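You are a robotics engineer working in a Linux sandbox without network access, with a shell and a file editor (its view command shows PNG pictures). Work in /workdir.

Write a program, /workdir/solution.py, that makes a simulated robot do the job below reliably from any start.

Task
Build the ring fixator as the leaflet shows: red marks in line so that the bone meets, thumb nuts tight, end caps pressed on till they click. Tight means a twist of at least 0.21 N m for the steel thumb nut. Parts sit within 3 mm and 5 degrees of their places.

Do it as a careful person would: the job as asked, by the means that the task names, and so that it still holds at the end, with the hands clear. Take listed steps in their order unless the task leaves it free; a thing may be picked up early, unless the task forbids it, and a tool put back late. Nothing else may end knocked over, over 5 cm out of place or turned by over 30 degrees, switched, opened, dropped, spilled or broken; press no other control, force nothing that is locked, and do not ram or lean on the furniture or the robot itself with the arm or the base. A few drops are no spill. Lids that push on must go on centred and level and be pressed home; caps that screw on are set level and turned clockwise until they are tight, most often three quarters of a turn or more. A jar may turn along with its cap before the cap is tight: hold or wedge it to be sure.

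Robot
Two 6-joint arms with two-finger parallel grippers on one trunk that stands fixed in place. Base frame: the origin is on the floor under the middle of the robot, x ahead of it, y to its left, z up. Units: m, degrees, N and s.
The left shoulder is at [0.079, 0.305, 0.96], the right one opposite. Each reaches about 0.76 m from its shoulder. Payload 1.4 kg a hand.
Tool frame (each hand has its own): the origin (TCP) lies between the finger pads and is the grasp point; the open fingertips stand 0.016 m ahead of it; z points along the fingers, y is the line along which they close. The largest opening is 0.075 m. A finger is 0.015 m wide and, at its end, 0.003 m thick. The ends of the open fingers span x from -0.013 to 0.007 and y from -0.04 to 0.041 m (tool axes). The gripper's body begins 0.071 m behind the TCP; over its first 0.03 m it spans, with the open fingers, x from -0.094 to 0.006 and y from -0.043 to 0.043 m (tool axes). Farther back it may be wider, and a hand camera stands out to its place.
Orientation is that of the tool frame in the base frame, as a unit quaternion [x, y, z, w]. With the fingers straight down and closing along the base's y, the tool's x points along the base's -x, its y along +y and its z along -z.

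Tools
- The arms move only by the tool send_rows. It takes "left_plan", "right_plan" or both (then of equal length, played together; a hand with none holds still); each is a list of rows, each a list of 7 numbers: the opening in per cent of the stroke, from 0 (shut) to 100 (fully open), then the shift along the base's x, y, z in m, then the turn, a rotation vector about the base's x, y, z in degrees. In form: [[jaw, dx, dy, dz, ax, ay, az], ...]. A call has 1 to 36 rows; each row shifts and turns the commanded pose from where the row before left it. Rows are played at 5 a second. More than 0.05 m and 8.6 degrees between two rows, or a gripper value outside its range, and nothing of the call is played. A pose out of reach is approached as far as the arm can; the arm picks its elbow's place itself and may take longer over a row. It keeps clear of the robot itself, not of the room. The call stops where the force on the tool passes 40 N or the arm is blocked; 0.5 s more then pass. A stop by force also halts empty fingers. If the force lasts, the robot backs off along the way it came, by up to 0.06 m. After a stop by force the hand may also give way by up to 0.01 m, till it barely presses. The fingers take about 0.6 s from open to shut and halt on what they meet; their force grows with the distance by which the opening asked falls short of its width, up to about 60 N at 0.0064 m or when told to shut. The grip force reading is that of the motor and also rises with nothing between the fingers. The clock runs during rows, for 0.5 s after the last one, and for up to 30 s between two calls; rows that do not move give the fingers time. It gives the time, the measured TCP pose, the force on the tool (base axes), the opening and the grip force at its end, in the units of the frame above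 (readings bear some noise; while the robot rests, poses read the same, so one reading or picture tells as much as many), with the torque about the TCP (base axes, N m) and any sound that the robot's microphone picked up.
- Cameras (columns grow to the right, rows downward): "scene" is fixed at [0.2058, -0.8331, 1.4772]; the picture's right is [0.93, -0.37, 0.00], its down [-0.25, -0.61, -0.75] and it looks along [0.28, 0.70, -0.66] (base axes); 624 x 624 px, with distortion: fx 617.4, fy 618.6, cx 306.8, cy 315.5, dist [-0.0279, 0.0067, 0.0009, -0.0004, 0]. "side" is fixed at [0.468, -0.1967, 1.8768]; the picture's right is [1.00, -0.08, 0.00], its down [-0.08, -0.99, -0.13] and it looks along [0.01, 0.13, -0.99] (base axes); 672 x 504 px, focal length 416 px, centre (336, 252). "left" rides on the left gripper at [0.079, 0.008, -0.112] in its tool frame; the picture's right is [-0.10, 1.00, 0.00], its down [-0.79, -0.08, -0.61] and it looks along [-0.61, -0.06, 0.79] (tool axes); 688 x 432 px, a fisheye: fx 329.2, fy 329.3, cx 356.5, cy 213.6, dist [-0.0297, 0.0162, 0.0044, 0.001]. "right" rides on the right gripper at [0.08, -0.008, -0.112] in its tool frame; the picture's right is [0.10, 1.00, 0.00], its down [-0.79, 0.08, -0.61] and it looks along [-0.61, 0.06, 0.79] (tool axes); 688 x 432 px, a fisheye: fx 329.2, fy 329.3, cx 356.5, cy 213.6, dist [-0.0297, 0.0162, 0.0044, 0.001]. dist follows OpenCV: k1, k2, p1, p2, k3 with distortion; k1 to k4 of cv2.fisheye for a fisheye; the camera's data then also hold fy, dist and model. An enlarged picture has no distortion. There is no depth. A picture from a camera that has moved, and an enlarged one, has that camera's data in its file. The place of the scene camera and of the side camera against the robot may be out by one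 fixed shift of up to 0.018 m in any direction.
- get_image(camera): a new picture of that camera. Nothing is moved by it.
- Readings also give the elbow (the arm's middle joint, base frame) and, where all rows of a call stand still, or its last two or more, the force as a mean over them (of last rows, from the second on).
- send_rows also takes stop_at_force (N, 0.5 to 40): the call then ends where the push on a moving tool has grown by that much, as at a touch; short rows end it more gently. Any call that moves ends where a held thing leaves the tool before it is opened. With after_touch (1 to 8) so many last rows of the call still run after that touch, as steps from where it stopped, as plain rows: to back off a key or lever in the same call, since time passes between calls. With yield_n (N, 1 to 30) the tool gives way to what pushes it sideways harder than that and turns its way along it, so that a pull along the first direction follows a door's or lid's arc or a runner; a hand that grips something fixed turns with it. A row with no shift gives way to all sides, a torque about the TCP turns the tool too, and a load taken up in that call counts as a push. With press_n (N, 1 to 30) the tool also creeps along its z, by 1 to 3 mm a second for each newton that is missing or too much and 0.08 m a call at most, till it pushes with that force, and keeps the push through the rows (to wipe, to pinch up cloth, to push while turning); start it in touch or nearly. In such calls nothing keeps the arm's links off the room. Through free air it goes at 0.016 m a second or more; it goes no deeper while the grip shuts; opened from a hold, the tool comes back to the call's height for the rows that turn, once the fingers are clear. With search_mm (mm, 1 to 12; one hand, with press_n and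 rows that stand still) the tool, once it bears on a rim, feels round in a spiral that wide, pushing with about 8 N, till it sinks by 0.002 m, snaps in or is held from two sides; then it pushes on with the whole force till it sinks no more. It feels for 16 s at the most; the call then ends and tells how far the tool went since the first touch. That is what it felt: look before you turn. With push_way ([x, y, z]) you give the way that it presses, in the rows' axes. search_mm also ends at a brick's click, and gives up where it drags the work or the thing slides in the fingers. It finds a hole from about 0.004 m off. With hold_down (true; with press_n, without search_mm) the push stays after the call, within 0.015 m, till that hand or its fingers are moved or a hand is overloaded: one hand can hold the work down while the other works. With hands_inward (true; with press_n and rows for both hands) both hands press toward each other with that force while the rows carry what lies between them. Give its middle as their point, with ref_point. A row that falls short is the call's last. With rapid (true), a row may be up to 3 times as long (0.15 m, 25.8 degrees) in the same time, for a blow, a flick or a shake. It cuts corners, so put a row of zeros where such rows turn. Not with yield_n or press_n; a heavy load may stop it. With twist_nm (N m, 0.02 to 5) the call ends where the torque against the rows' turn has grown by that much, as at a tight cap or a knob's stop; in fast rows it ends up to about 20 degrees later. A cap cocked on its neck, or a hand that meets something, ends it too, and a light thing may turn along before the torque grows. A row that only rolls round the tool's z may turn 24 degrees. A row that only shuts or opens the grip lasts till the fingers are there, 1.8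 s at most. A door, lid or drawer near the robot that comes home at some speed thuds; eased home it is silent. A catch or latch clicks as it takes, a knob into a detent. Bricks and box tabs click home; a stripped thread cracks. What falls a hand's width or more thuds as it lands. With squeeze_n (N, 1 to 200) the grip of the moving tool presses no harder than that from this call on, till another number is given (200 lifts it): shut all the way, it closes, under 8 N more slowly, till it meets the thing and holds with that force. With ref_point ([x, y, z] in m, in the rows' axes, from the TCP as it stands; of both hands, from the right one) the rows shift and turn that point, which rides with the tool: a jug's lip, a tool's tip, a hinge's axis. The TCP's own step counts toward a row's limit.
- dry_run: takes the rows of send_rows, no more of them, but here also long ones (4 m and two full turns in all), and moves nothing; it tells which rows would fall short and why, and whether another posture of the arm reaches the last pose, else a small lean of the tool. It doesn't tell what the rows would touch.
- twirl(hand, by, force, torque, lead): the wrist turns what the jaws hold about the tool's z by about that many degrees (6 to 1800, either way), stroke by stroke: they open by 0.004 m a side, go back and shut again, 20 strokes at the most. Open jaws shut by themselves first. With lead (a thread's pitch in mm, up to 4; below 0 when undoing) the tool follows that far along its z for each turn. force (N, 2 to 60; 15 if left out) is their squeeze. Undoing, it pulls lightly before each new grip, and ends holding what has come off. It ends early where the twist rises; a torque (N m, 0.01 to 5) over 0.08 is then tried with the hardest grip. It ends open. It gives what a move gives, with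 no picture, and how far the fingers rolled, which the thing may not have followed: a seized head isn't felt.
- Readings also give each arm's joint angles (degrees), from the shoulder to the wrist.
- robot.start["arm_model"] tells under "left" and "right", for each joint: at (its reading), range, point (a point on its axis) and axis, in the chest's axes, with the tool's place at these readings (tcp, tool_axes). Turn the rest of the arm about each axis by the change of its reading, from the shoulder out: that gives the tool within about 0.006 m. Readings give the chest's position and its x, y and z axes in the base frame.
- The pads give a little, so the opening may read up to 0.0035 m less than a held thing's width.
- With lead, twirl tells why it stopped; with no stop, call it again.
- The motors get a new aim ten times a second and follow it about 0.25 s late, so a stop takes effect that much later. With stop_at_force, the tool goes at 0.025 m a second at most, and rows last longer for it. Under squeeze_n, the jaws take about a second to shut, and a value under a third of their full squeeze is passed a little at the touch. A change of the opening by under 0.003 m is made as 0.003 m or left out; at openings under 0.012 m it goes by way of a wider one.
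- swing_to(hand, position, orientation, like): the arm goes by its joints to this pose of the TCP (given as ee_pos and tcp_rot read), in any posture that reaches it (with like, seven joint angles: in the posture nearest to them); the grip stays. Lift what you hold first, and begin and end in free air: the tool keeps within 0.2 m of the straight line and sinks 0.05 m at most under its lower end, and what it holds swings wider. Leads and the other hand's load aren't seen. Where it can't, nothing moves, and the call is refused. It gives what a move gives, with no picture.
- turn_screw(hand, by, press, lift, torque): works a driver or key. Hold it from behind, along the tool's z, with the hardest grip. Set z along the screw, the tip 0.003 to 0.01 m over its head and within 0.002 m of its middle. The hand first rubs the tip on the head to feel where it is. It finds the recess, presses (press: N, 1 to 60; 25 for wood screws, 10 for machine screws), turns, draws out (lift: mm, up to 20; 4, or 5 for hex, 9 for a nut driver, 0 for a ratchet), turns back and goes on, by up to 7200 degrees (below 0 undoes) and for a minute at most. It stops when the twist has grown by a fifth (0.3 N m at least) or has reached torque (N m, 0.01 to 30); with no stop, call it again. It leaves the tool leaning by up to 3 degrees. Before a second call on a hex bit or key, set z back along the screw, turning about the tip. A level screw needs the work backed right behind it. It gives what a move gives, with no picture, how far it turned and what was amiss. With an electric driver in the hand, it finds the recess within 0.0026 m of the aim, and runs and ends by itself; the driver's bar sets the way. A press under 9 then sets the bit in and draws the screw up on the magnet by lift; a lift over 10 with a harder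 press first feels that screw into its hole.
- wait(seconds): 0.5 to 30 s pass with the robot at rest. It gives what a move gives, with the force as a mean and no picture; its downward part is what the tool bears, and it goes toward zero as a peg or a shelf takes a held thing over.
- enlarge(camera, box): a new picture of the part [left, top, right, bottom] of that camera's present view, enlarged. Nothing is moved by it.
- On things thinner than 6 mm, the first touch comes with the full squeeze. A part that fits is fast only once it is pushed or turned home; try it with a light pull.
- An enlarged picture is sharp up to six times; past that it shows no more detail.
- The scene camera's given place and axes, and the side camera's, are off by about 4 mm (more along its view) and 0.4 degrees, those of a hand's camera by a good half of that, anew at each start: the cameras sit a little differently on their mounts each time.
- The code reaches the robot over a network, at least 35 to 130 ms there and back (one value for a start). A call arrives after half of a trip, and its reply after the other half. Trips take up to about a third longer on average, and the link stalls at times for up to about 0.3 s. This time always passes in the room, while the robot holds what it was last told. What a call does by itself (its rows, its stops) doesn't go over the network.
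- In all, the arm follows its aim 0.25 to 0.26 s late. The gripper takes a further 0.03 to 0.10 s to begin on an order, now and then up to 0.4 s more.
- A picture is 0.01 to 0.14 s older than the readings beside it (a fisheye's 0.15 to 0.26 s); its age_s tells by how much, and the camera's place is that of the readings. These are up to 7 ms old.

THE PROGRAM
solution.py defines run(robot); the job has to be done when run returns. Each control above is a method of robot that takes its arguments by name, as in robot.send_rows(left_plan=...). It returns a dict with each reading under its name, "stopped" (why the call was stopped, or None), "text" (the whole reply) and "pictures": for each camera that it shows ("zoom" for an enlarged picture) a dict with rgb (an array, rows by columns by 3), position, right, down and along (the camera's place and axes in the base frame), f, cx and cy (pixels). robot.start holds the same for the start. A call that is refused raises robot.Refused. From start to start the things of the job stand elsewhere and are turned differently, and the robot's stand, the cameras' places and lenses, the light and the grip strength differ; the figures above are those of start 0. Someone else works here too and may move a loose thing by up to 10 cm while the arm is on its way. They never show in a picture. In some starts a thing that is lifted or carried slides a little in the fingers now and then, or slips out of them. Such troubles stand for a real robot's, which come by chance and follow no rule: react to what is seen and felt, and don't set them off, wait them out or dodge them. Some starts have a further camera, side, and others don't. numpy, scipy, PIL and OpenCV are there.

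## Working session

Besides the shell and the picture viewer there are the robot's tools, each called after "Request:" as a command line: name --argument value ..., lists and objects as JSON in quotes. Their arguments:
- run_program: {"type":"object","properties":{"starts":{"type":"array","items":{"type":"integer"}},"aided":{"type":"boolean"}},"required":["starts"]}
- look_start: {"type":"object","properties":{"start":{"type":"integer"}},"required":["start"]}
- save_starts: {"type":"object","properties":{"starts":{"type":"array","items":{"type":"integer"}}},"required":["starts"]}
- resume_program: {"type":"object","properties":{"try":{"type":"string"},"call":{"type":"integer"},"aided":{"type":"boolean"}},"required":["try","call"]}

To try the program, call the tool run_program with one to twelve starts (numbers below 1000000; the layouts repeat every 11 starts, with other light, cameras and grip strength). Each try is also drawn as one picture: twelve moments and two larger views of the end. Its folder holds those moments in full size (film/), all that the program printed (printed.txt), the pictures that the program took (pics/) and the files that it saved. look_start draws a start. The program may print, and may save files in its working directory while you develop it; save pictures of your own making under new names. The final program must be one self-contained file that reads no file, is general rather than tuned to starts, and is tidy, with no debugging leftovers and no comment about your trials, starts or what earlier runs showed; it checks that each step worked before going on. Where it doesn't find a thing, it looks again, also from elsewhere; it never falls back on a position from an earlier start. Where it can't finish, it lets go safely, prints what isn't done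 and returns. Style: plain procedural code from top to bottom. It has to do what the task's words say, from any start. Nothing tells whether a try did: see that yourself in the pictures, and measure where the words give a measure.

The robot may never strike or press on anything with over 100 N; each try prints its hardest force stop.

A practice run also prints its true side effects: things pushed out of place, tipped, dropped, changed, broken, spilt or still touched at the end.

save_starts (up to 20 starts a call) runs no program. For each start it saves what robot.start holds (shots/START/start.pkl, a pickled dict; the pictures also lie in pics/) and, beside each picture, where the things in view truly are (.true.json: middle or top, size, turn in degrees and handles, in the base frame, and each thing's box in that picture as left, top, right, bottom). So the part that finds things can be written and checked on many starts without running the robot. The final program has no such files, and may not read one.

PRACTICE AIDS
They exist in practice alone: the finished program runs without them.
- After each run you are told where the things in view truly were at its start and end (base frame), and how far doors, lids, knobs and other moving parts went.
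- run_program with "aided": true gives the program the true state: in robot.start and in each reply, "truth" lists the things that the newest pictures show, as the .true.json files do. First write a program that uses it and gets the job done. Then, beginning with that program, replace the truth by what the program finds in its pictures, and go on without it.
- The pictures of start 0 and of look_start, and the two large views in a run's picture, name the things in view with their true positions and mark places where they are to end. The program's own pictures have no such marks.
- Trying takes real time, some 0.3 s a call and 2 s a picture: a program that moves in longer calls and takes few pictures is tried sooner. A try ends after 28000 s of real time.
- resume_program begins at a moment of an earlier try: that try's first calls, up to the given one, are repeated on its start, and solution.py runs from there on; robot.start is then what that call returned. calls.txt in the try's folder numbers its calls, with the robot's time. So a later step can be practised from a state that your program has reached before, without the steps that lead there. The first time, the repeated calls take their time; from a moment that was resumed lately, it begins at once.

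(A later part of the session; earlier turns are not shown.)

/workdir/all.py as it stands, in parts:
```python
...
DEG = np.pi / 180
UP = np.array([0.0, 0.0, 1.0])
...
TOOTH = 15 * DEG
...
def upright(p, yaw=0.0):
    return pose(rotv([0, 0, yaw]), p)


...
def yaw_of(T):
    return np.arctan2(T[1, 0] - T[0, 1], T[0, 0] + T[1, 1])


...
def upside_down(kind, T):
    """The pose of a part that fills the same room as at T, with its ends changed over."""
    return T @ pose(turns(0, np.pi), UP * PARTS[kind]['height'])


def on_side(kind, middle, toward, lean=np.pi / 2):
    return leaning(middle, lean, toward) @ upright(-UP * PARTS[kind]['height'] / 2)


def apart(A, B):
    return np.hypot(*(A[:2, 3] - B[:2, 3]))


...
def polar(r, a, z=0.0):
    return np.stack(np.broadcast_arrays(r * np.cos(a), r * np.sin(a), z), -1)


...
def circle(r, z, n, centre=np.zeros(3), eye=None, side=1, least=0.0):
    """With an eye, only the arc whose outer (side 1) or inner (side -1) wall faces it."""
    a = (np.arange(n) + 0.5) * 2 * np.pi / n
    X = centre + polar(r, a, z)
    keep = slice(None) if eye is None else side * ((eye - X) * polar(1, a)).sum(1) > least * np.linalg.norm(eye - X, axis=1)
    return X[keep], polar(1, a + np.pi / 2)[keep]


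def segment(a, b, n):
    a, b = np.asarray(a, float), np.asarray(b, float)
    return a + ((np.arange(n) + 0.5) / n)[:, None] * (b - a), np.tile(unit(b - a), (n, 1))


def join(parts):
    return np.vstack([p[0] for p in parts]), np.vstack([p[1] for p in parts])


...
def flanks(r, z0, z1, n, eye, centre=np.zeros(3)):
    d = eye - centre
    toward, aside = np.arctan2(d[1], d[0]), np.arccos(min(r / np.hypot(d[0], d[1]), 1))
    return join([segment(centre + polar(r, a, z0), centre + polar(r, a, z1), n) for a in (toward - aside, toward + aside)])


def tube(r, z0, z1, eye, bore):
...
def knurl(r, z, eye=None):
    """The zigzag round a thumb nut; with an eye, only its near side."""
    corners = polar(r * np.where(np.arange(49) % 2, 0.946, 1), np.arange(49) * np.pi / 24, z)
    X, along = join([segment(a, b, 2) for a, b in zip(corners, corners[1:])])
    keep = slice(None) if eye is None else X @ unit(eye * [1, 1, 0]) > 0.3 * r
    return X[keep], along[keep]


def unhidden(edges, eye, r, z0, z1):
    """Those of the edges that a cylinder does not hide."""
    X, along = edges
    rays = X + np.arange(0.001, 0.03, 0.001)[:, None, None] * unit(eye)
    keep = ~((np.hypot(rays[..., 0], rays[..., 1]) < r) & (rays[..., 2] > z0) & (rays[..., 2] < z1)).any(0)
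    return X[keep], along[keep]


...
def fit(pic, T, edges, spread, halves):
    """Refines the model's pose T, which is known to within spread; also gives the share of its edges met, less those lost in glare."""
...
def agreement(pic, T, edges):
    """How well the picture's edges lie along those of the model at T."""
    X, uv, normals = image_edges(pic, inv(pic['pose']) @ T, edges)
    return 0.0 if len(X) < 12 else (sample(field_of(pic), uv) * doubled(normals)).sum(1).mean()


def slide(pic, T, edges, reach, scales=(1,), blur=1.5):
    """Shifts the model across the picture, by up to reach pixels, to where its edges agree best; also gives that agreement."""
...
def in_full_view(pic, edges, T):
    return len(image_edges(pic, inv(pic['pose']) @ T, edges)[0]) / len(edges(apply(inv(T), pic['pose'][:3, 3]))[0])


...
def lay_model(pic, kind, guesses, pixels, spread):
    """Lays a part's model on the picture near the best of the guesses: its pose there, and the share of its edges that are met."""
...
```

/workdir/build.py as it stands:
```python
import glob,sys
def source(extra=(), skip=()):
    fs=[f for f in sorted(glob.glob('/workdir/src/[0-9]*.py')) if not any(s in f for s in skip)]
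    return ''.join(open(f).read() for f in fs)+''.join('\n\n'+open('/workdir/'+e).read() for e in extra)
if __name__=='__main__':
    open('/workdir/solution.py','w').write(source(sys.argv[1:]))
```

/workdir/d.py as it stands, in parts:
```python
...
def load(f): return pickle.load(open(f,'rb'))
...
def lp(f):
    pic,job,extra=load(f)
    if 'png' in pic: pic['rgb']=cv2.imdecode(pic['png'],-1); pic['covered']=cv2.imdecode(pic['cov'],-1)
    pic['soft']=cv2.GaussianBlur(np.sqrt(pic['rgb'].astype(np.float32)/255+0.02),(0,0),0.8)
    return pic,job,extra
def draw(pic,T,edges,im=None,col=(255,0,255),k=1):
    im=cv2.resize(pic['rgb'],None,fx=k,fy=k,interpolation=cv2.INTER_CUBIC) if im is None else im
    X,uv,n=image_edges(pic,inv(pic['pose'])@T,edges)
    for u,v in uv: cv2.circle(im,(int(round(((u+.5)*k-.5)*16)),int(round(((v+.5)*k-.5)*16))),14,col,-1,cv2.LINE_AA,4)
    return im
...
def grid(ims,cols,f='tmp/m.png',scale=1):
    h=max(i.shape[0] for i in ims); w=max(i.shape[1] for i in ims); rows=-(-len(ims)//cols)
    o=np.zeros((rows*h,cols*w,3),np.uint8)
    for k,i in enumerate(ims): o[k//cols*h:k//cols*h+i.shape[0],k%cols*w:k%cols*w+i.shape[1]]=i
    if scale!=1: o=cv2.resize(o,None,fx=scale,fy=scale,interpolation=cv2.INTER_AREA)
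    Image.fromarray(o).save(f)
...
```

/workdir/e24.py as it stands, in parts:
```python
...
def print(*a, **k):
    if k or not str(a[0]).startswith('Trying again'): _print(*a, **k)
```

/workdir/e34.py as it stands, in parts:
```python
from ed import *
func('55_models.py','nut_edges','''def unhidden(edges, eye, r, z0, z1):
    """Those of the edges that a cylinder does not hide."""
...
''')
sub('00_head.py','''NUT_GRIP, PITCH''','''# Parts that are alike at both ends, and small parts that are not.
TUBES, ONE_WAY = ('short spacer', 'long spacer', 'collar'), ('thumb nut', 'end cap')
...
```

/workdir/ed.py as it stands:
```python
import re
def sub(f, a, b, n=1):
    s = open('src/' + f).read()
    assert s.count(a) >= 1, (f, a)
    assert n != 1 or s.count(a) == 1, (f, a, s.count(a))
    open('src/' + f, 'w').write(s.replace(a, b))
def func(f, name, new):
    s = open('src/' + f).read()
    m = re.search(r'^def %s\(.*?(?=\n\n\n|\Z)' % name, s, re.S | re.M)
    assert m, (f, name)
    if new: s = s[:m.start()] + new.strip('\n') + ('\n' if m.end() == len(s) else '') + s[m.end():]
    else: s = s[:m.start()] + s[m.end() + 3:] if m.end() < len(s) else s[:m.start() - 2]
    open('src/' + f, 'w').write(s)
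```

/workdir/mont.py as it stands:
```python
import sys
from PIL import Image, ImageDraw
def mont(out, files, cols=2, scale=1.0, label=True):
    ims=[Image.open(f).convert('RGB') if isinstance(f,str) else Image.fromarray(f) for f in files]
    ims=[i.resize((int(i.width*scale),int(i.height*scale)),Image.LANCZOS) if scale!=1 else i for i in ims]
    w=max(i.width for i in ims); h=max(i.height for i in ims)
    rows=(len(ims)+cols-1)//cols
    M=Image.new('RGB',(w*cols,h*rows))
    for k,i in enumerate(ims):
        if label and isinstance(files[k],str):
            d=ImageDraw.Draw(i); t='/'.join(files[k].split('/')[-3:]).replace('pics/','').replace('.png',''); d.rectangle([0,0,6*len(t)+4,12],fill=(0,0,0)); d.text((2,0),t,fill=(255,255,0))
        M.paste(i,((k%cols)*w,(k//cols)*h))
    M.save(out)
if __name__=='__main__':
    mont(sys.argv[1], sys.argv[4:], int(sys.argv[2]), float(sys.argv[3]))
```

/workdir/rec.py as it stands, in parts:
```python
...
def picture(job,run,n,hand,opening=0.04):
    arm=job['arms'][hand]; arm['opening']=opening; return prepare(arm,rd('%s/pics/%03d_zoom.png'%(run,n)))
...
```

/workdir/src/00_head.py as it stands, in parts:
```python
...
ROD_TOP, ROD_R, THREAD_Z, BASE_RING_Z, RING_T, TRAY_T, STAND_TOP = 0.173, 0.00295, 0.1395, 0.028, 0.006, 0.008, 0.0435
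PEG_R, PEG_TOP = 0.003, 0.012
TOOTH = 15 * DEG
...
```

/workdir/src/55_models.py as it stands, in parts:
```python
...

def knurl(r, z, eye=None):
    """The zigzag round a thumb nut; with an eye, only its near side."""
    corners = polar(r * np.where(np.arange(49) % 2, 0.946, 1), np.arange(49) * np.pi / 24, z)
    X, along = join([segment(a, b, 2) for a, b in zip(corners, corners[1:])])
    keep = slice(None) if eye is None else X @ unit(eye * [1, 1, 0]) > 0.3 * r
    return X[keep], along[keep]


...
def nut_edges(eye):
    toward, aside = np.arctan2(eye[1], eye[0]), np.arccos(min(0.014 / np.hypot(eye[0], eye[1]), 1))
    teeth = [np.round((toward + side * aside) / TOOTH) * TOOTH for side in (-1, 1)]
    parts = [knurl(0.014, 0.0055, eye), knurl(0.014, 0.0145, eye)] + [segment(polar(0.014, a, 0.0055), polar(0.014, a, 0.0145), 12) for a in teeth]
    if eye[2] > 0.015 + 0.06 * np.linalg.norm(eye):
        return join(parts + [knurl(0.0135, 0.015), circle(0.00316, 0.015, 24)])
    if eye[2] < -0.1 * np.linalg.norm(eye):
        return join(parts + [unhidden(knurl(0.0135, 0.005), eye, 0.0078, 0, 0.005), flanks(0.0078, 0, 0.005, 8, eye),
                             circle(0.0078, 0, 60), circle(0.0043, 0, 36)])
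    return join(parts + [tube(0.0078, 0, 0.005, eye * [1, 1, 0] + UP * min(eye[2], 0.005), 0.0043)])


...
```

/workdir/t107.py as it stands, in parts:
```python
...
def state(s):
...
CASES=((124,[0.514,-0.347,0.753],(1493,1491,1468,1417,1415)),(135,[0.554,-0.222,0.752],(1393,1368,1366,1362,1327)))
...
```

View /workdir/tmp/m.png

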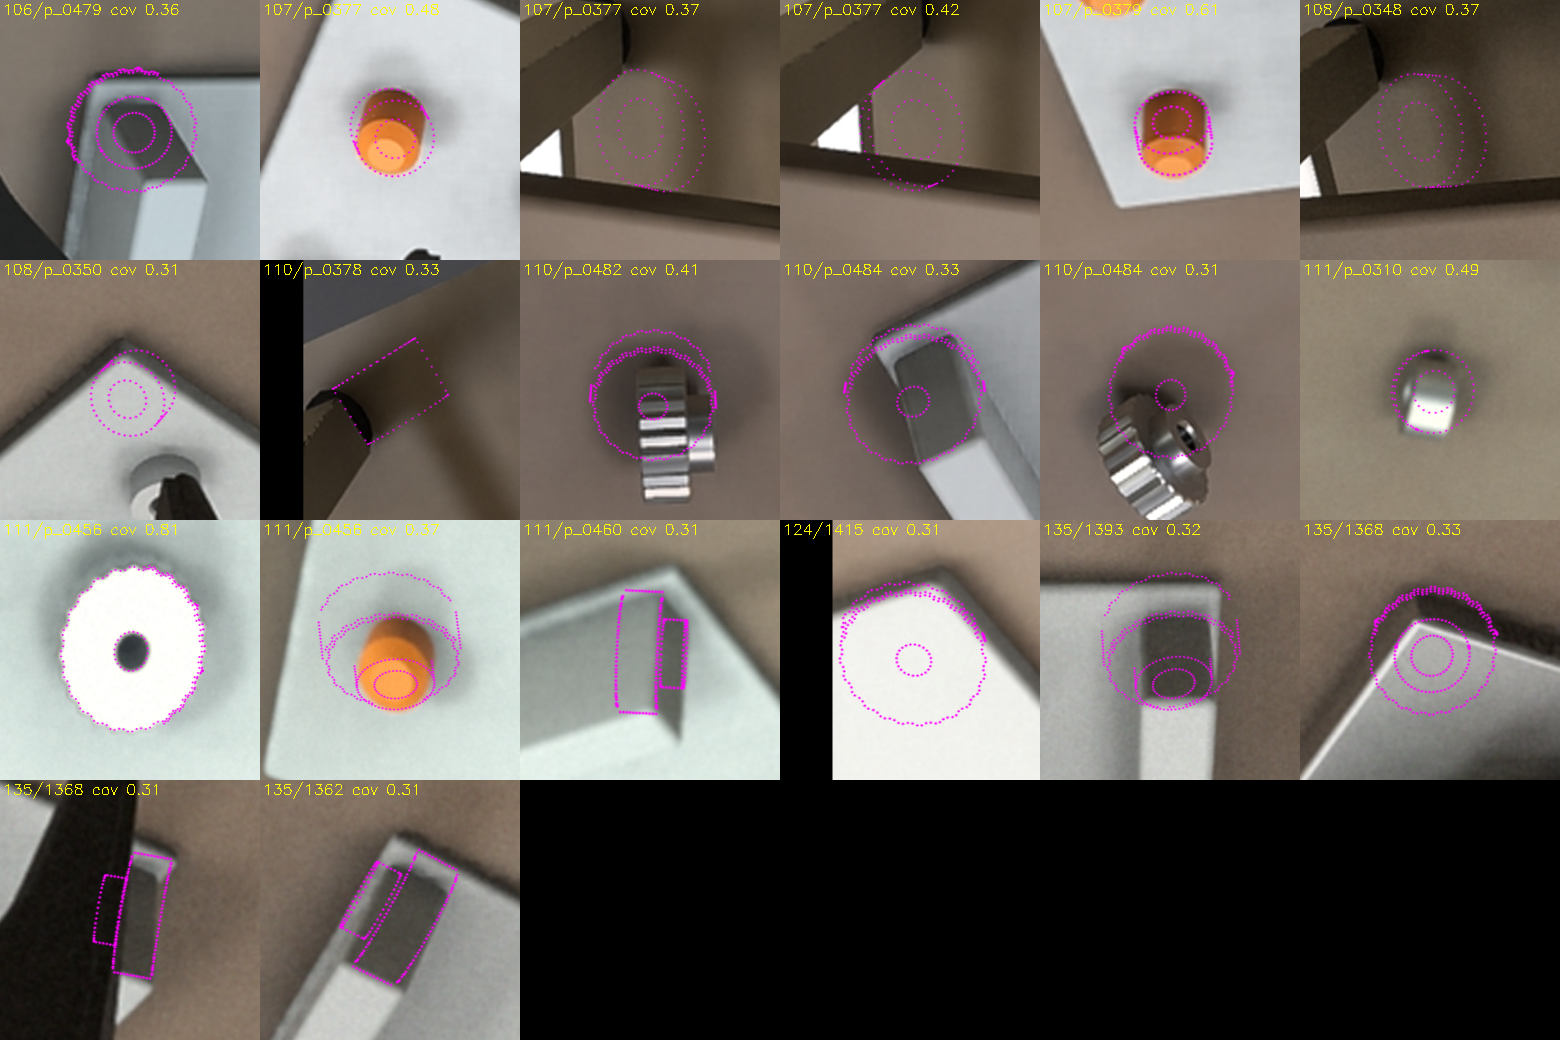

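```bash
cd /workdir && cat t99.py; export OMP_NUM_THREADS=1; time python3 t99.py | tail -50
```

```text
from d import *
out=[]
for f in sorted(glob.glob('runs/0[234][0-9]_*/p_*_locate.pkl')):
    if int(f[5:8])<28: continue
    pic,job,ex=load(f)
    if ex.get('kind')=='end cap': out.append((f,round(float(ex['T'][2,2]),2),round(float(ex['share']),2)))
rng=np.random.default_rng(0); kind='end cap'; print(len(out))
sel=[o for o in out if o[1]<0.9 and o[2]>0.5]+[out[i] for i in rng.choice(len(out),24,replace=False) if out[i][1]>0.9]
for f,c,s in sel:
    pic,job,ex=lp(f); T=ex['T']
    px=pic['f']*0.008/np.linalg.norm(T[:3,3]-pic['pose'][:3,3])
    a=lay_model(pic,kind,[T],px,0.005); b=lay_model(pic,kind,[upside_down(kind,a[0])],px,0.005)
    g=[agreement(pic,x[0],cap_edges) for x in (a,b)]
    print(f[5:-11],c,'share %.2f %.2f'%(a[1],b[1]),'agree %.2f %.2f'%tuple(g),'merit %+.2f'%(b[1]-a[1]+2*(g[1]-g[0])),'col %.2f'%colour_share(pic,kind,a[0]),flush=True)
pic,job,ex=lp('runs/041_start105/p_0618_spot.pkl')
print([(t['kind'],t['share'],t['pose'][:3,3],t['pose'][2,2]) for t in spot(job,pic,ex['centre'],0.16)])
for f in ['037_start98/p_0616','037_start98/p_0620','041_start105/p_0621','041_start105/p_0626']:
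    pic,job,ex=lp('runs/'+f+'_locate.pkl'); T=ex['T']; kind='thumb nut'
    for T in (T,upside_down(kind,T)):
        U,s=match(pic,kind,[T],pic['f']*0.008/np.linalg.norm(T[:3,3]-pic['pose'][:3,3]),0.005); print(f,round(U[2,2],2),U[:3,3],round(s,2),colour_share(pic,kind,U))
029_start65/p_1020 0.04 share 0.84 0.80 agree 0.78 0.65 merit -0.31 col 1.00
029_start65/p_1041 0.03 share 0.94 0.87 agree 0.77 0.64 merit -0.33 col 1.00
029_start65/p_1047 0.02 share 0.95 0.80 agree 0.79 0.65 merit -0.43 col 1.00
029_start66/p_1369 0.02 share 0.96 0.82 agree 0.84 0.69 merit -0.42 col 1.00
029_start66/p_1375 0.03 share 0.94 0.73 agree 0.87 0.63 merit -0.68 col 1.00
029_start66/p_1420 0.04 share 0.96 0.86 agree 0.85 0.78 merit -0.24 col 1.00
029_start66/p_1424 0.04 share 0.96 0.84 agree 0.88 0.79 merit -0.29 col 1.00
029_start66/p_1441 0.04 share 0.96 0.58 agree 0.77 0.49 merit -0.93 col 1.00
029_start66/p_1445 0.04 share 0.96 0.75 agree 0.85 0.71 merit -0.49 col 1.00
033_start93/p_1207 0.06 share 0.95 0.66 agree 0.84 0.63 merit -0.70 col 0.54
033_start93/p_1211 0.06 share 0.99 0.71 agree 0.85 0.56 merit -0.87 col 0.54
033_start93/p_1239 -1.0 share 0.83 1.00 agree 0.79 0.94 merit +0.47 col 0.50
033_start93/p_1245 -1.0 share 0.79 0.97 agree 0.79 0.93 merit +0.47 col 0.50
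033_start93/p_1262 -0.32 share 0.55 0.93 agree 0.38 0.78 merit +1.18 col 0.96
033_start93/p_1282 -0.02 share 0.85 0.97 agree 0.51 0.75 merit +0.58 col 0.96
033_start93/p_1285 -0.05 share 0.88 0.97 agree 0.67 0.77 merit +0.29 col 0.96
033_start93/p_1346 0.01 share 0.90 0.66 agree 0.81 0.61 merit -0.64 col 0.54
033_start93/p_1351 0.01 share 0.97 0.72 agree 0.82 0.67 merit -0.56 col 0.96
041_start109/p_1090 1.0 share 1.00 0.71 agree 0.93 0.72 merit -0.71 col 1.00
033_start92/p_1065 1.0 share 0.97 0.74 agree 0.93 0.74 merit -0.61 col 1.00
034_start101/p_1069 1.0 share 0.99 0.75 agree 0.82 0.57 merit -0.74 col 0.88
028_start55/p_0991 1.0 share 0.99 0.71 agree 0.84 0.64 merit -0.69 col 1.00
028_start56/p_1485 1.0 share 0.97 0.75 agree 0.92 0.76 merit -0.55 col 0.88
028_start61/p_0971 1.0 share 0.98 0.73 agree 0.93 0.73 merit -0.65 col 1.00
039_start112/p_1219 1.0 share 0.97 0.73 agree 0.92 0.73 merit -0.62 col 1.00
034_start101/p_1105 1.0 share 0.96 0.72 agree 0.82 0.61 merit -0.66 col 1.00
030_start69/p_1134 1.0 share 0.98 0.69 agree 0.87 0.65 merit -0.72 col 1.00
030_start67/p_0803 1.0 share 0.98 0.74 agree 0.93 0.73 merit -0.65 col 1.00
033_start93/p_1179 1.0 share 0.99 0.66 agree 0.86 0.66 merit -0.75 col 1.00
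028_start55/p_1080 1.0 share 0.96 0.74 agree 0.81 0.60 merit -0.64 col 1.00
030_start68/p_1220 1.0 share 0.96 0.69 agree 0.82 0.60 merit -0.71 col 1.00
039_start108/p_1115 1.0 share 0.98 0.68 agree 0.84 0.62 merit -0.73 col 1.00
033_start94/p_0965 1.0 share 0.98 0.80 agree 0.87 0.64 merit -0.66 col 0.96
033_start89/p_0872 1.0 share 0.97 0.74 agree 0.93 0.71 merit -0.66 col 1.00
034_start104/p_1124 1.0 share 0.99 0.69 agree 0.92 0.68 merit -0.79 col 1.00
033_start94/p_0922 1.0 share 0.99 0.74 agree 0.86 0.67 merit -0.63 col 0.92
034_start96/p_1064 1.0 share 0.99 0.70 agree 0.85 0.62 merit -0.73 col 1.00
039_start107/p_1135 1.0 share 0.96 0.72 agree 0.94 0.74 merit -0.65 col 1.00
033_start89/p_0904 1.0 share 0.98 0.68 agree 0.86 0.62 merit -0.77 col 1.00
041_start108/p_1192 1.0 share 0.98 0.76 agree 0.93 0.73 merit -0.63 col 1.00
039_start106/p_1116 1.0 share 0.96 0.74 agree 0.92 0.76 merit -0.53 col 1.00
[('thumb nut', np.float64(0.8363636363636363), array([0.4219, 0.1072, 0.7473]), np.float64(1.0))]
037_start98/p_0616 -1.0 [ 0.4655 -0.154   0.7618] 0.92 1.0
037_start98/p_0616 -1.0 [ 0.4655 -0.154   0.7618] 0.92 1.0
037_start98/p_0620 -1.0 [ 0.466  -0.1556  0.7619] 0.84 1.0
037_start98/p_0620 -1.0 [ 0.466  -0.1556  0.7619] 0.85 1.0
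041_start105/p_0621 -1.0 [0.4282 0.1153 0.7548] 0.8 1.0
041_start105/p_0621 -1.0 [0.4282 0.1153 0.7548] 0.81 1.0
041_start105/p_0626 -1.0 [0.4286 0.1152 0.7549] 0.73 1.0
041_start105/p_0626 -1.0 [0.4286 0.1152 0.7549] 0.73 1.0
real	0m13.714s
user	0m11.305s
sys	0m1.349s
```

```bash
cd /workdir && cat > t115.py <<'E'
from t107 import *
kind='thumb nut'; old=nut_edges; G=globals(); import rec,t103,d
def variant(far,foot,bore):
    def nut_edges(eye):
        toward, aside = np.arctan2(eye[1], eye[0]), np.arccos(min(0.014 / np.hypot(eye[0], eye[1]), 1))
        teeth = [np.round((toward + side * aside) / TOOTH) * TOOTH for side in (-1, 1)]
        parts = [knurl(0.014, 0.0055, eye), knurl(0.014, 0.0145, eye)] + [segment(polar(0.014, a, 0.0055), polar(0.014, a, 0.0145), 12) for a in teeth]
        if eye[2] > 0.015 + 0.06 * np.linalg.norm(eye):
            return join(parts + [knurl(0.0135, 0.015), circle(0.00316, 0.015, bore)])
        if eye[2] < -0.1 * np.linalg.norm(eye):
            rim, along = circle(0.0078, 0, 60)
            shows = far | (rim @ eye > 0) | (np.hypot(*(rim - (rim - eye) * 0.005 / eye[2])[:, :2].T) > 0.0135)
            return join(parts + [unhidden(knurl(0.0135, 0.005), eye, 0.0078, 0, 0.005), flanks(0.0078, 0, 0.005, 8, eye),
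                                 (rim[shows],along[shows]), circle(0.0043, 0, 36)]+[circle(0.0078,0.005,60,eye=eye)]*foot)
        return join(parts + [tube(0.0078, 0, 0.005, eye * [1, 1, 0] + UP * min(eye[2], 0.005), 0.0043)])
    return nut_edges
S=[]
for f in ['037_start98/p_0616','037_start98/p_0620','041_start105/p_0621','041_start105/p_0626']:
    pic,job,ex=lp('runs/'+f+'_locate.pkl'); T=ex['T']; S.append(('inv',pic,T if T[2,2]<0 else upside_down(kind,T),30))
S.append(('invw',lp('runs/041_start105/p_0618_spot.pkl')[0],upside_down(kind,upright([0.425,0.111,0.744])),20))
job=state(124)
for n in CASES[0][2]: S.append(('lean',picture(job,'runs/042_start124',n,'right',0.042),on_side(kind,np.array(CASES[0][1]),-82*DEG,151*DEG),20))
job=state(135)
for n in (1393,1366,1327): S.append(('invw',picture(job,'runs/042_start135',n,'right',0.042),on_side(kind,np.array(CASES[1][1]),0,np.pi),20))
out=load('tmp/nuts.pkl'); rng=np.random.default_rng(0)
for f,c,s in [o for o in out if abs(o[1])<0.3 and o[2]>0.6][::2]:
    pic,job,ex=lp(f); S.append(('lying',pic,ex['T'],30))
for i in rng.choice(len(out),8,replace=False):
    pic,job,ex=lp(out[i][0]); S+=[('up',pic,ex['T'],30)]*(out[i][1]>0.9)
rows=load('tmp/rows0.pkl')
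for r in [r for r in rows if r[1]==kind][::6]: S.append(('upw',lp(r[0])[0],upright(r[5]),12))
for v in [(True,0,24),(False,0,24),(False,1,24),(False,1,40)][int(sys.argv[1])::2]:
    e=d.nut_edges=variant(*v); res={}
    for tag,pic,T,px in S:
        a=lay_model(pic,kind,[T],px,0.005); b=lay_model(pic,kind,[upside_down(kind,a[0])],px,0.005)
        m=[x[1]+2*agreement(pic,x[0],e) for x in (a,b)]; res.setdefault(tag,[]).append('%.2f(%.2f)'%(m[0]-m[1],a[1]))
    print(v)
    for k,x in res.items(): print('  ',k,' '.join(x),flush=True)
E
export OMP_NUM_THREADS=1; time (python3 t115.py 0 > tmp/a0.txt & python3 t115.py 1 > tmp/a1.txt; wait); cat tmp/a0.txt tmp/a1.txt
```

```text
(True, 0, 24)
   inv 0.45(0.92) 1.91(0.84) 0.16(0.81) -1.37(0.35)
   invw 0.03(0.79) -0.10(0.66) -0.15(0.63) 0.01(0.82)
   lean 0.28(0.75) 0.10(0.76) 0.20(0.75) 0.24(0.73) 0.10(0.74)
   lying 1.43(0.87) 1.67(0.87) 1.39(0.90) 0.86(0.68) 1.55(0.86) 1.53(0.88) 1.40(0.90) 1.49(0.80)
   up 2.29(0.96) 0.93(0.99) 0.64(0.98) 1.23(0.94) 0.65(0.97) 0.89(0.98) 0.70(0.98) 2.25(0.99)
   upw 0.78(0.89) 0.74(0.90) 0.54(0.86) 0.74(0.89) 0.57(0.89) 0.51(0.90) 0.52(0.82) 0.70(0.88) 0.81(0.88) 0.83(0.84) 0.63(0.92) 0.49(0.86)
(False, 1, 24)
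   inv 0.36(0.88) 1.88(0.84) 0.15(0.83) -1.36(0.38)
   invw 0.14(0.84) 0.08(0.70) 0.11(0.72) 0.09(0.84)
   lean 0.37(0.78) 0.19(0.78) 0.22(0.74) 0.33(0.77) 0.19(0.78)
   lying 1.43(0.87) 1.67(0.87) 1.39(0.90) 0.86(0.68) 1.55(0.86) 1.53(0.88) 1.40(0.90) 1.49(0.80)
   up 2.22(0.96) 1.06(0.99) 0.74(0.98) 1.23(0.94) 0.72(0.97) 1.01(0.98) 0.79(0.98) 2.19(0.99)
   upw 0.78(0.89) 0.80(0.90) 0.67(0.86) 0.75(0.89) 0.57(0.89) 0.53(0.90) 0.70(0.82) 0.77(0.88) 0.81(0.88) 0.83(0.84) 0.72(0.92) 0.60(0.86)
(False, 0, 24)
   inv 0.92(0.92) 1.91(0.84) 0.24(0.85) -1.37(0.35)
   invw 0.10(0.83) 0.06(0.68) 0.07(0.71) 0.03(0.84)
   lean 0.29(0.75) 0.14(0.78) 0.18(0.73) 0.26(0.74) 0.15(0.77)
   lying 1.43(0.87) 1.67(0.87) 1.39(0.90) 0.86(0.68) 1.55(0.86) 1.53(0.88) 1.40(0.90) 1.49(0.80)
   up 2.29(0.96) 0.90(0.99) 0.62(0.98) 1.23(0.94) 0.63(0.97) 0.87(0.98) 0.68(0.98) 2.25(0.99)
   upw 0.62(0.89) 0.64(0.90) 0.54(0.86) 0.59(0.89) 0.45(0.89) 0.41(0.90) 0.50(0.82) 0.62(0.88) 0.65(0.88) 0.66(0.84) 0.60(0.92) 0.49(0.86)
(False, 1, 40)
   inv 0.45(0.88) 1.81(0.84) 0.27(0.83) -1.25(0.38)
   invw 0.23(0.84) 0.14(0.70) 0.17(0.72) 0.16(0.84)
   lean 0.50(0.78) 0.27(0.78) 0.74(0.74) 0.45(0.77) 0.29(0.78)
   lying 1.43(0.87) 1.67(0.87) 1.39(0.90) 0.86(0.68) 1.55(0.86) 1.53(0.88) 1.40(0.90) 1.49(0.80)
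   up 2.23(0.97) 1.07(0.98) 0.76(0.98) 1.34(0.94) 0.75(0.97) 1.04(0.98) 0.81(0.98) 2.20(0.99)
   upw 0.82(0.90) 0.86(0.92) 0.74(0.85) 0.79(0.90) 0.60(0.89) 0.57(0.91) 0.69(0.81) 0.81(0.89) 0.85(0.89) 0.87(0.85) 0.76(0.92) 0.67(0.85)
real	0m18.599s
user	0m34.847s
sys	0m1.529s
```

```bash
cd /workdir && grep -n "stands\|pegs" src/*.py | cut -c1-170 && python3 - <<'E'
from ed import *
sub('55_models.py','circle(0.00316, 0.015, 24)','circle(0.00316, 0.015, 40)')
sub('55_models.py','''        return join(parts + [unhidden(knurl(0.0135, 0.005), eye, 0.0078, 0, 0.005), flanks(0.0078, 0, 0.005, 8, eye),
                             circle(0.0078, 0, 60), circle(0.0043, 0, 36)])''',
'''        # The far half of the boss's rim does not show against the nut's own face.
        rim, along = circle(0.0078, 0, 60)
        shows = (rim @ eye > 0) | (np.hypot(*(rim + (eye - rim) * 0.005 / eye[2])[:, :2].T) > 0.0135)
        return join(parts + [unhidden(knurl(0.0135, 0.005), eye, 0.0078, 0, 0.005), flanks(0.0078, 0, 0.005, 8, eye),
                             (rim[shows], along[shows]), circle(0.0078, 0.005, 60, eye=eye), circle(0.0043, 0, 36)])''')
sub('55_models.py','''def knurl(''','''def post_edges(eye):
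    """The tops of the two posts of a ring's stand."""
    corners = np.array([[1, 1, 0], [-1, 1, 0], [-1, -1, 0], [1, -1, 0]]) * [POST_LENGTH / 2, POST_WIDTH / 2, 0]
    return join([segment(corners[i] + [0, y, 0], corners[i - 1] + [0, y, 0], 6 + 18 * (i % 2)) for i in range(4) for y in (-POST_OUT, POST_OUT)])


def knurl(''')
sub('00_head.py','PEG_R, PEG_TOP = 0.003, 0.012','PEG_R, PEG_TOP, POST_LENGTH, POST_WIDTH, POST_OUT = 0.003, 0.012, 0.078, 0.012, 0.056')
E
cat > t116.py <<'E'
from t107 import *
def sight(pic,T):
    start,sc=max((slide(pic,T@upright([0,0,0],a*DEG),post_edges,12,blur=2.5) for a in range(0,180,5)),key=lambda f:f[1])
    F,sh=fit(pic,start,post_edges,[0.003]*3+[0.003,0.003,0.05],(8,5,3,2)); return F,sh,sc
ims=[]; S=[]
for f in sorted(glob.glob('runs/041_*/p_*_spot.pkl'))[::3]:
    S.append((f[9:-9],)+lp(f)[:2])
for s,P,ns in CASES:
    for n in ns: job=state(s); S.append(('%d/%d'%(s,n),picture(job,'runs/042_start%d'%s,n,'right',0.042),job))
for name,pic,job in S:
    for T in job['stands']:
        if in_full_view(pic,post_edges,T)<0.3 : continue
        full=any(apart(t['pose'],T)<0.04 for t in job['things'] if 'ring' in t['kind']); t0=time.time()
        F,sh,sc=sight(pic,T)
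        print(name,'RING' if full else 'empty','slide %.2f share %.2f ag %.2f view %.2f'%(sc,sh,agreement(pic,F,post_edges),in_full_view(pic,post_edges,F)),(1000*(F-T)[:3,3]).round(1),round((yaw_of(F)-yaw_of(T))/DEG%180),'%.1fs'%(time.time()-t0))
        if not full and len(ims)<8 and in_full_view(pic,post_edges,F)>0.8: ims.append(cv2.resize(draw(pic,F,post_edges),(600,600),interpolation=cv2.INTER_AREA))
grid(ims,4)
E
python3 t116.py
```

```text
src/00_head.py:26:# Balls round the motor that stands out from the wrist: how far out they are, and their radius.
src/20_kin.py:110:    job = dict(robot=robot, arms={}, busy=None, base=None, table=TABLE_GUESS, things=[], stands=[], pegs=[], used=[], bare=set(),
src/50_plan.py:52:    points += [apply(T, disc(0.075, 0, 0.045)) for T in job['stands']] + [apply(T, disc(PEG_R, PEG_TOP)) for T in job['pegs']]
src/66_survey.py:217:    for name, word, reach in (('stands', 'ring', 0.04), ('pegs', 'spacer', 0.01)):
src/80_main.py:6:    """The bare spots that are well clear of the fixator, the stands and wherever parts have been; the nearest first."""
src/80_main.py:7:    taken = [(job['base'], 0.14)] + [(T, 0.12) for T in job['stands']] + [(T, 0.055) for T in job['used']]
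src/80_main.py:17:    empty = [T for T in job['stands'] if all(apart(T, ring) > 0.14 for ring in rings)]
start105/p_0444 empty slide 0.64 share 0.97 ag 0.83 view 0.26 [-0.   1.4  1.1] 70 0.2s
start105/p_0612 empty slide 0.52 share 0.88 ag 0.69 view 0.42 [-1.  -0.6 -0.8] 71 0.2s
start105/p_0618 empty slide 0.64 share 0.67 ag 0.84 view 0.56 [-1.8 -0.8  3.4] 70 0.2s
start106/p_0061 RING slide 0.17 share 0.20 ag 0.17 view 1.00 [-1.4  3.  -1. ] 45 0.2s
start107/p_0377 empty slide 0.31 share 0.00 ag 0.00 view 0.06 [ 2.8 -5.9 -0.1] 65 0.2s
start107/p_0407 empty slide 0.71 share 0.80 ag 0.90 view 0.50 [-1.2 -1.   1.1] 70 0.2s
start107/p_0508 empty slide 0.73 share 0.58 ag 0.90 view 0.50 [-1.2 -1.9  0.4] 124 0.2s
start107/p_0529 empty slide 0.25 share 0.50 ag 0.34 view 0.32 [-9.1  5.7 -7.1] 158 0.1s
start107/p_0543 empty slide 0.27 share 0.38 ag 0.31 view 0.31 [-8.6  4.9 -6.8] 156 0.1s
start107/p_0571 empty slide 0.24 share 0.50 ag 0.34 view 0.32 [-9.   5.4 -7.1] 158 0.1s
start107/p_0577 empty slide 0.73 share 0.58 ag 0.78 view 0.89 [-1.9  1.6  2.5] 70 0.2s
start107/p_0612 empty slide 0.71 share 0.71 ag 0.84 view 0.23 [-1.   1.5 -0.8] 125 0.2s
start107/p_0619 empty slide 0.68 share 0.62 ag 0.91 view 1.00 [-4.1 -2.9  5. ] 70 0.2s
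start107/p_0631 empty slide 0.36 share 0.00 ag 0.00 view 0.09 [-0.4 -0.  -0.5] 75 0.2s
start107/p_0638 empty slide 0.65 share 0.83 ag 0.90 view 0.87 [-6.8 -2.5  5.2] 125 0.2s
start107/p_0659 empty slide 0.27 share 0.30 ag 0.30 view 0.31 [-8.8  5.7 -6.7] 157 0.2s
start107/p_0665 empty slide 0.72 share 0.58 ag 0.89 view 0.89 [-4.3  1.   5.1] 70 0.2s
start107/p_0700 empty slide 0.72 share 0.73 ag 0.85 view 0.22 [-0.7  2.2 -0.3] 125 0.2s
start107/p_0707 empty slide 0.69 share 0.62 ag 0.91 view 1.00 [-4.1 -3.   4.9] 70 0.2s
start107/p_0719 empty slide 0.48 share 0.00 ag 0.00 view 0.08 [-0.6  0.1 -0.9] 72 0.2s
start107/p_0726 empty slide 0.63 share 0.88 ag 0.90 view 0.86 [-6.5 -3.3  5.1] 125 0.2s
start107/p_0747 empty slide 0.24 share 0.50 ag 0.33 view 0.32 [-9.3  5.4 -7.3] 158 0.2s
start107/p_0753 empty slide 0.71 share 0.58 ag 0.89 view 0.88 [-4.4  1.   5.1] 70 0.2s
start107/p_0789 empty slide 0.69 share 0.79 ag 0.89 view 0.65 [-5.1 -0.3  3.4] 70 0.2s
start107/p_0796 empty slide 0.68 share 0.59 ag 0.89 view 1.00 [-4.2  1.2  6.1] 125 0.2s
start107/p_0808 empty slide 0.65 share 0.78 ag 0.90 view 0.84 [-7.  -2.5  5.6] 125 0.2s
start107/p_0815 empty slide 0.20 share 0.42 ag 0.27 view 0.10 [ 3.9 -0.7  5.1] 55 0.2s
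start107/p_0857 empty slide 0.69 share 0.60 ag 0.89 view 1.00 [-2.  -4.   4.9] 70 0.2s
start107/p_0864 empty slide 0.66 share 0.81 ag 0.91 view 0.72 [-5.5  1.9  5.5] 125 0.2s
start107/p_0871 empty slide 0.70 share 0.64 ag 0.91 view 0.68 [-2.3 -1.2  1.6] 70 0.2s
start108/p_0061 RING slide 0.24 share 0.30 ag 0.26 view 1.00 [-4.4 -3.7 -4.3] 45 0.2s
start108/p_0348 empty slide 0.67 share 0.67 ag 0.85 view 0.43 [-2.  -1.  -0.5] 70 0.2s
start108/p_0453 empty slide 0.78 share 0.67 ag 0.94 view 0.47 [0.1 2.  0.2] 69 0.2s
start109/p_0061 RING slide 0.27 share 0.30 ag 0.29 view 0.38 [-1.5  0.3  1.4] 150 0.2s
start109/p_0448 empty slide 0.70 share 0.82 ag 0.91 view 0.83 [-5.7  0.8  3.2] 70 0.2s
start110/p_0061 RING slide 0.26 share 0.33 ag 0.26 view 1.00 [-4.6 -4.  -3.3] 44 0.2s
start110/p_0376 empty slide 0.74 share 0.71 ag 0.85 view 0.28 [-1.4  0.1 -1.2] 70 0.2s
start110/p_1011 empty slide 0.77 share 0.69 ag 0.95 view 0.53 [-3.8 -2.1  2.5] 70 0.2s
start111/p_0061 RING slide 0.24 share 0.35 ag 0.25 view 0.50 [ 0.2 -0.4  1.3] 150 0.2s
124/1491 empty slide 0.63 share 0.81 ag 0.88 view 0.45 [-1.8  2.5 -1.2] 70 0.2s
124/1415 empty slide 0.66 share 0.83 ag 0.89 view 0.48 [-2.2  2.3 -1. ] 70 0.2s
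135/1393 empty slide 0.72 share 0.59 ag 0.91 view 1.00 [-4.   3.8  4.5] 70 0.2s
135/1368 empty slide 0.37 share 0.62 ag 0.47 view 1.00 [-5.   0.7  0.2] 70 0.2s
135/1366 empty slide 0.72 share 0.59 ag 0.91 view 1.00 [-4.3  0.9  3.8] 70 0.2s
135/1362 empty slide 0.72 share 0.65 ag 0.89 view 0.42 [-2.9  1.1 -2.6] 71 0.2s
135/1327 empty slide 0.20 share 0.75 ag 0.28 view 0.60 [-0.1 -7.8  2.9] 80 0.2s
```

View /workdir/tmp/m.png

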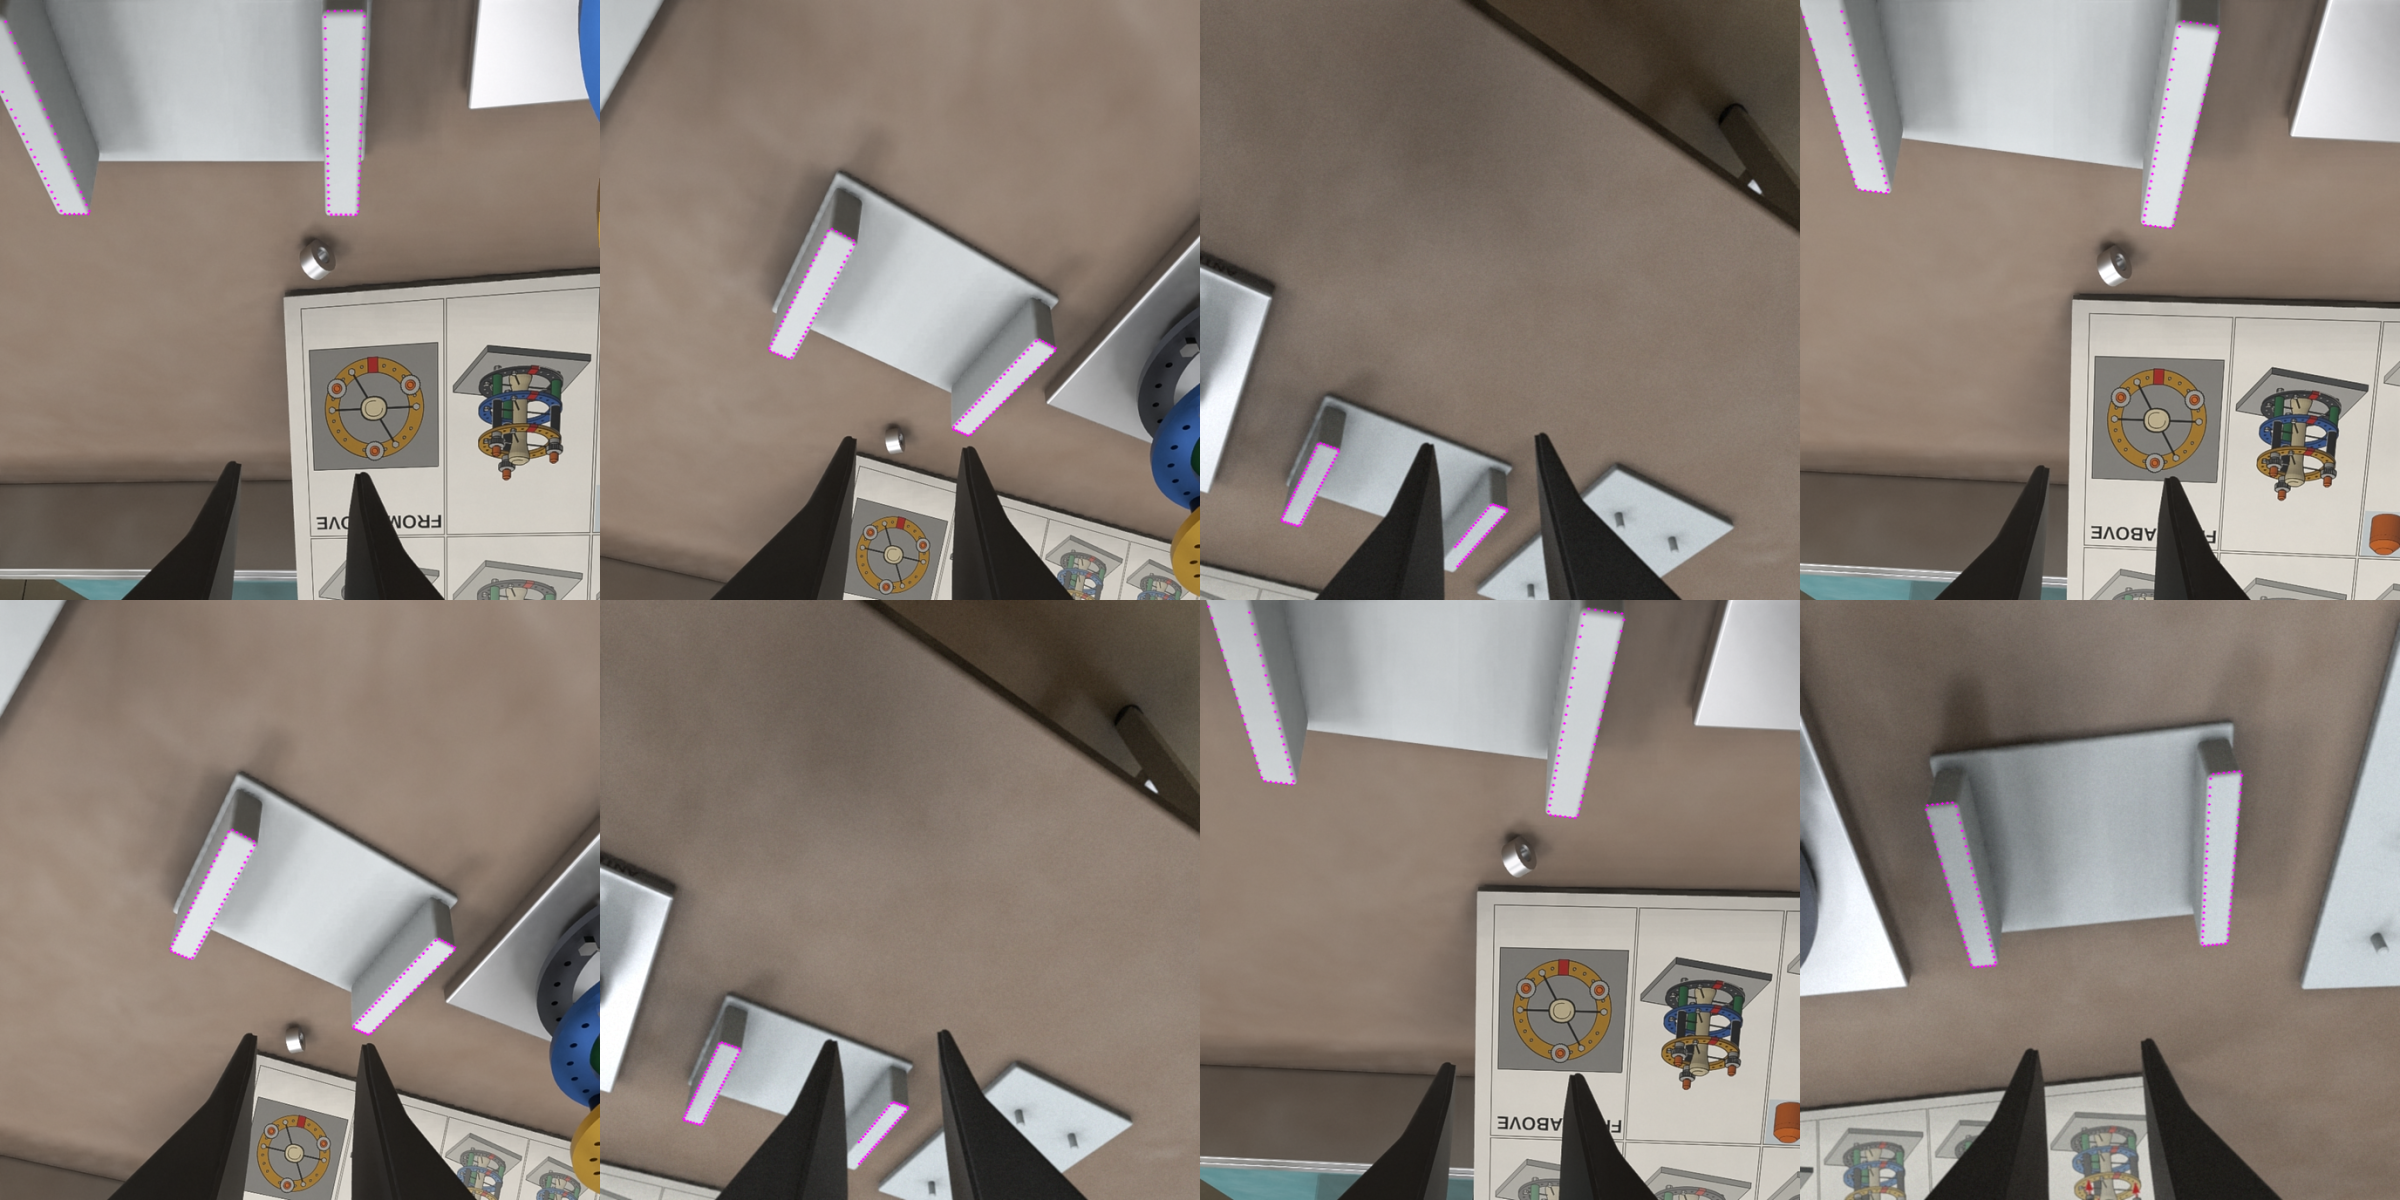

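```bash
cd /workdir && cat > t117.py <<'E'
from t107 import *
import d
S=[]
for n in ('107/p_0619','107/p_0638','107/p_0796','107/p_0857','109/p_0448','107/p_0665'):
    pic,job,ex=lp('runs/041_start'+n+'_spot.pkl')
    for T in job['stands']:
        if in_full_view(pic,post_edges,T)>0.7:
            S.append((pic,max((T@upright([0,0,0],a*DEG) for a in (70,125)),key=lambda U:slide(pic,U,post_edges,12,blur=2.5)[1])))
res=[]
for L,W,O in itertools.product((0.076,0.078,0.08,0.082),(0.012,0.013,0.014),(0.056,0.057,0.058)):
    d.POST_LENGTH,d.POST_WIDTH,d.POST_OUT=L,W,O
    F=[fit(pic,slide(pic,T,post_edges,12,blur=2.5)[0],post_edges,[0.003]*3+[0.003,0.003,0.05],(8,5,3,2)) for pic,T in S]
    res.append((round(np.mean([f[1] for f in F]),2),L,W,O,round(1000*np.mean([(f[0]-T)[2,3] for f,(p,T) in zip(F,S)]),1)))
for r in sorted(res)[::-1][:6]: print(r)
E
python3 t117.py
```

```text
(np.float64(0.99), 0.08, 0.013, 0.057, np.float64(-0.6))
(np.float64(0.99), 0.078, 0.013, 0.056, np.float64(3.7))
(np.float64(0.91), 0.082, 0.014, 0.058, np.float64(-5.6))
(np.float64(0.9), 0.08, 0.014, 0.058, np.float64(-5.0))
(np.float64(0.9), 0.08, 0.013, 0.056, np.float64(3.6))
(np.float64(0.89), 0.082, 0.013, 0.057, np.float64(-0.3))
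```

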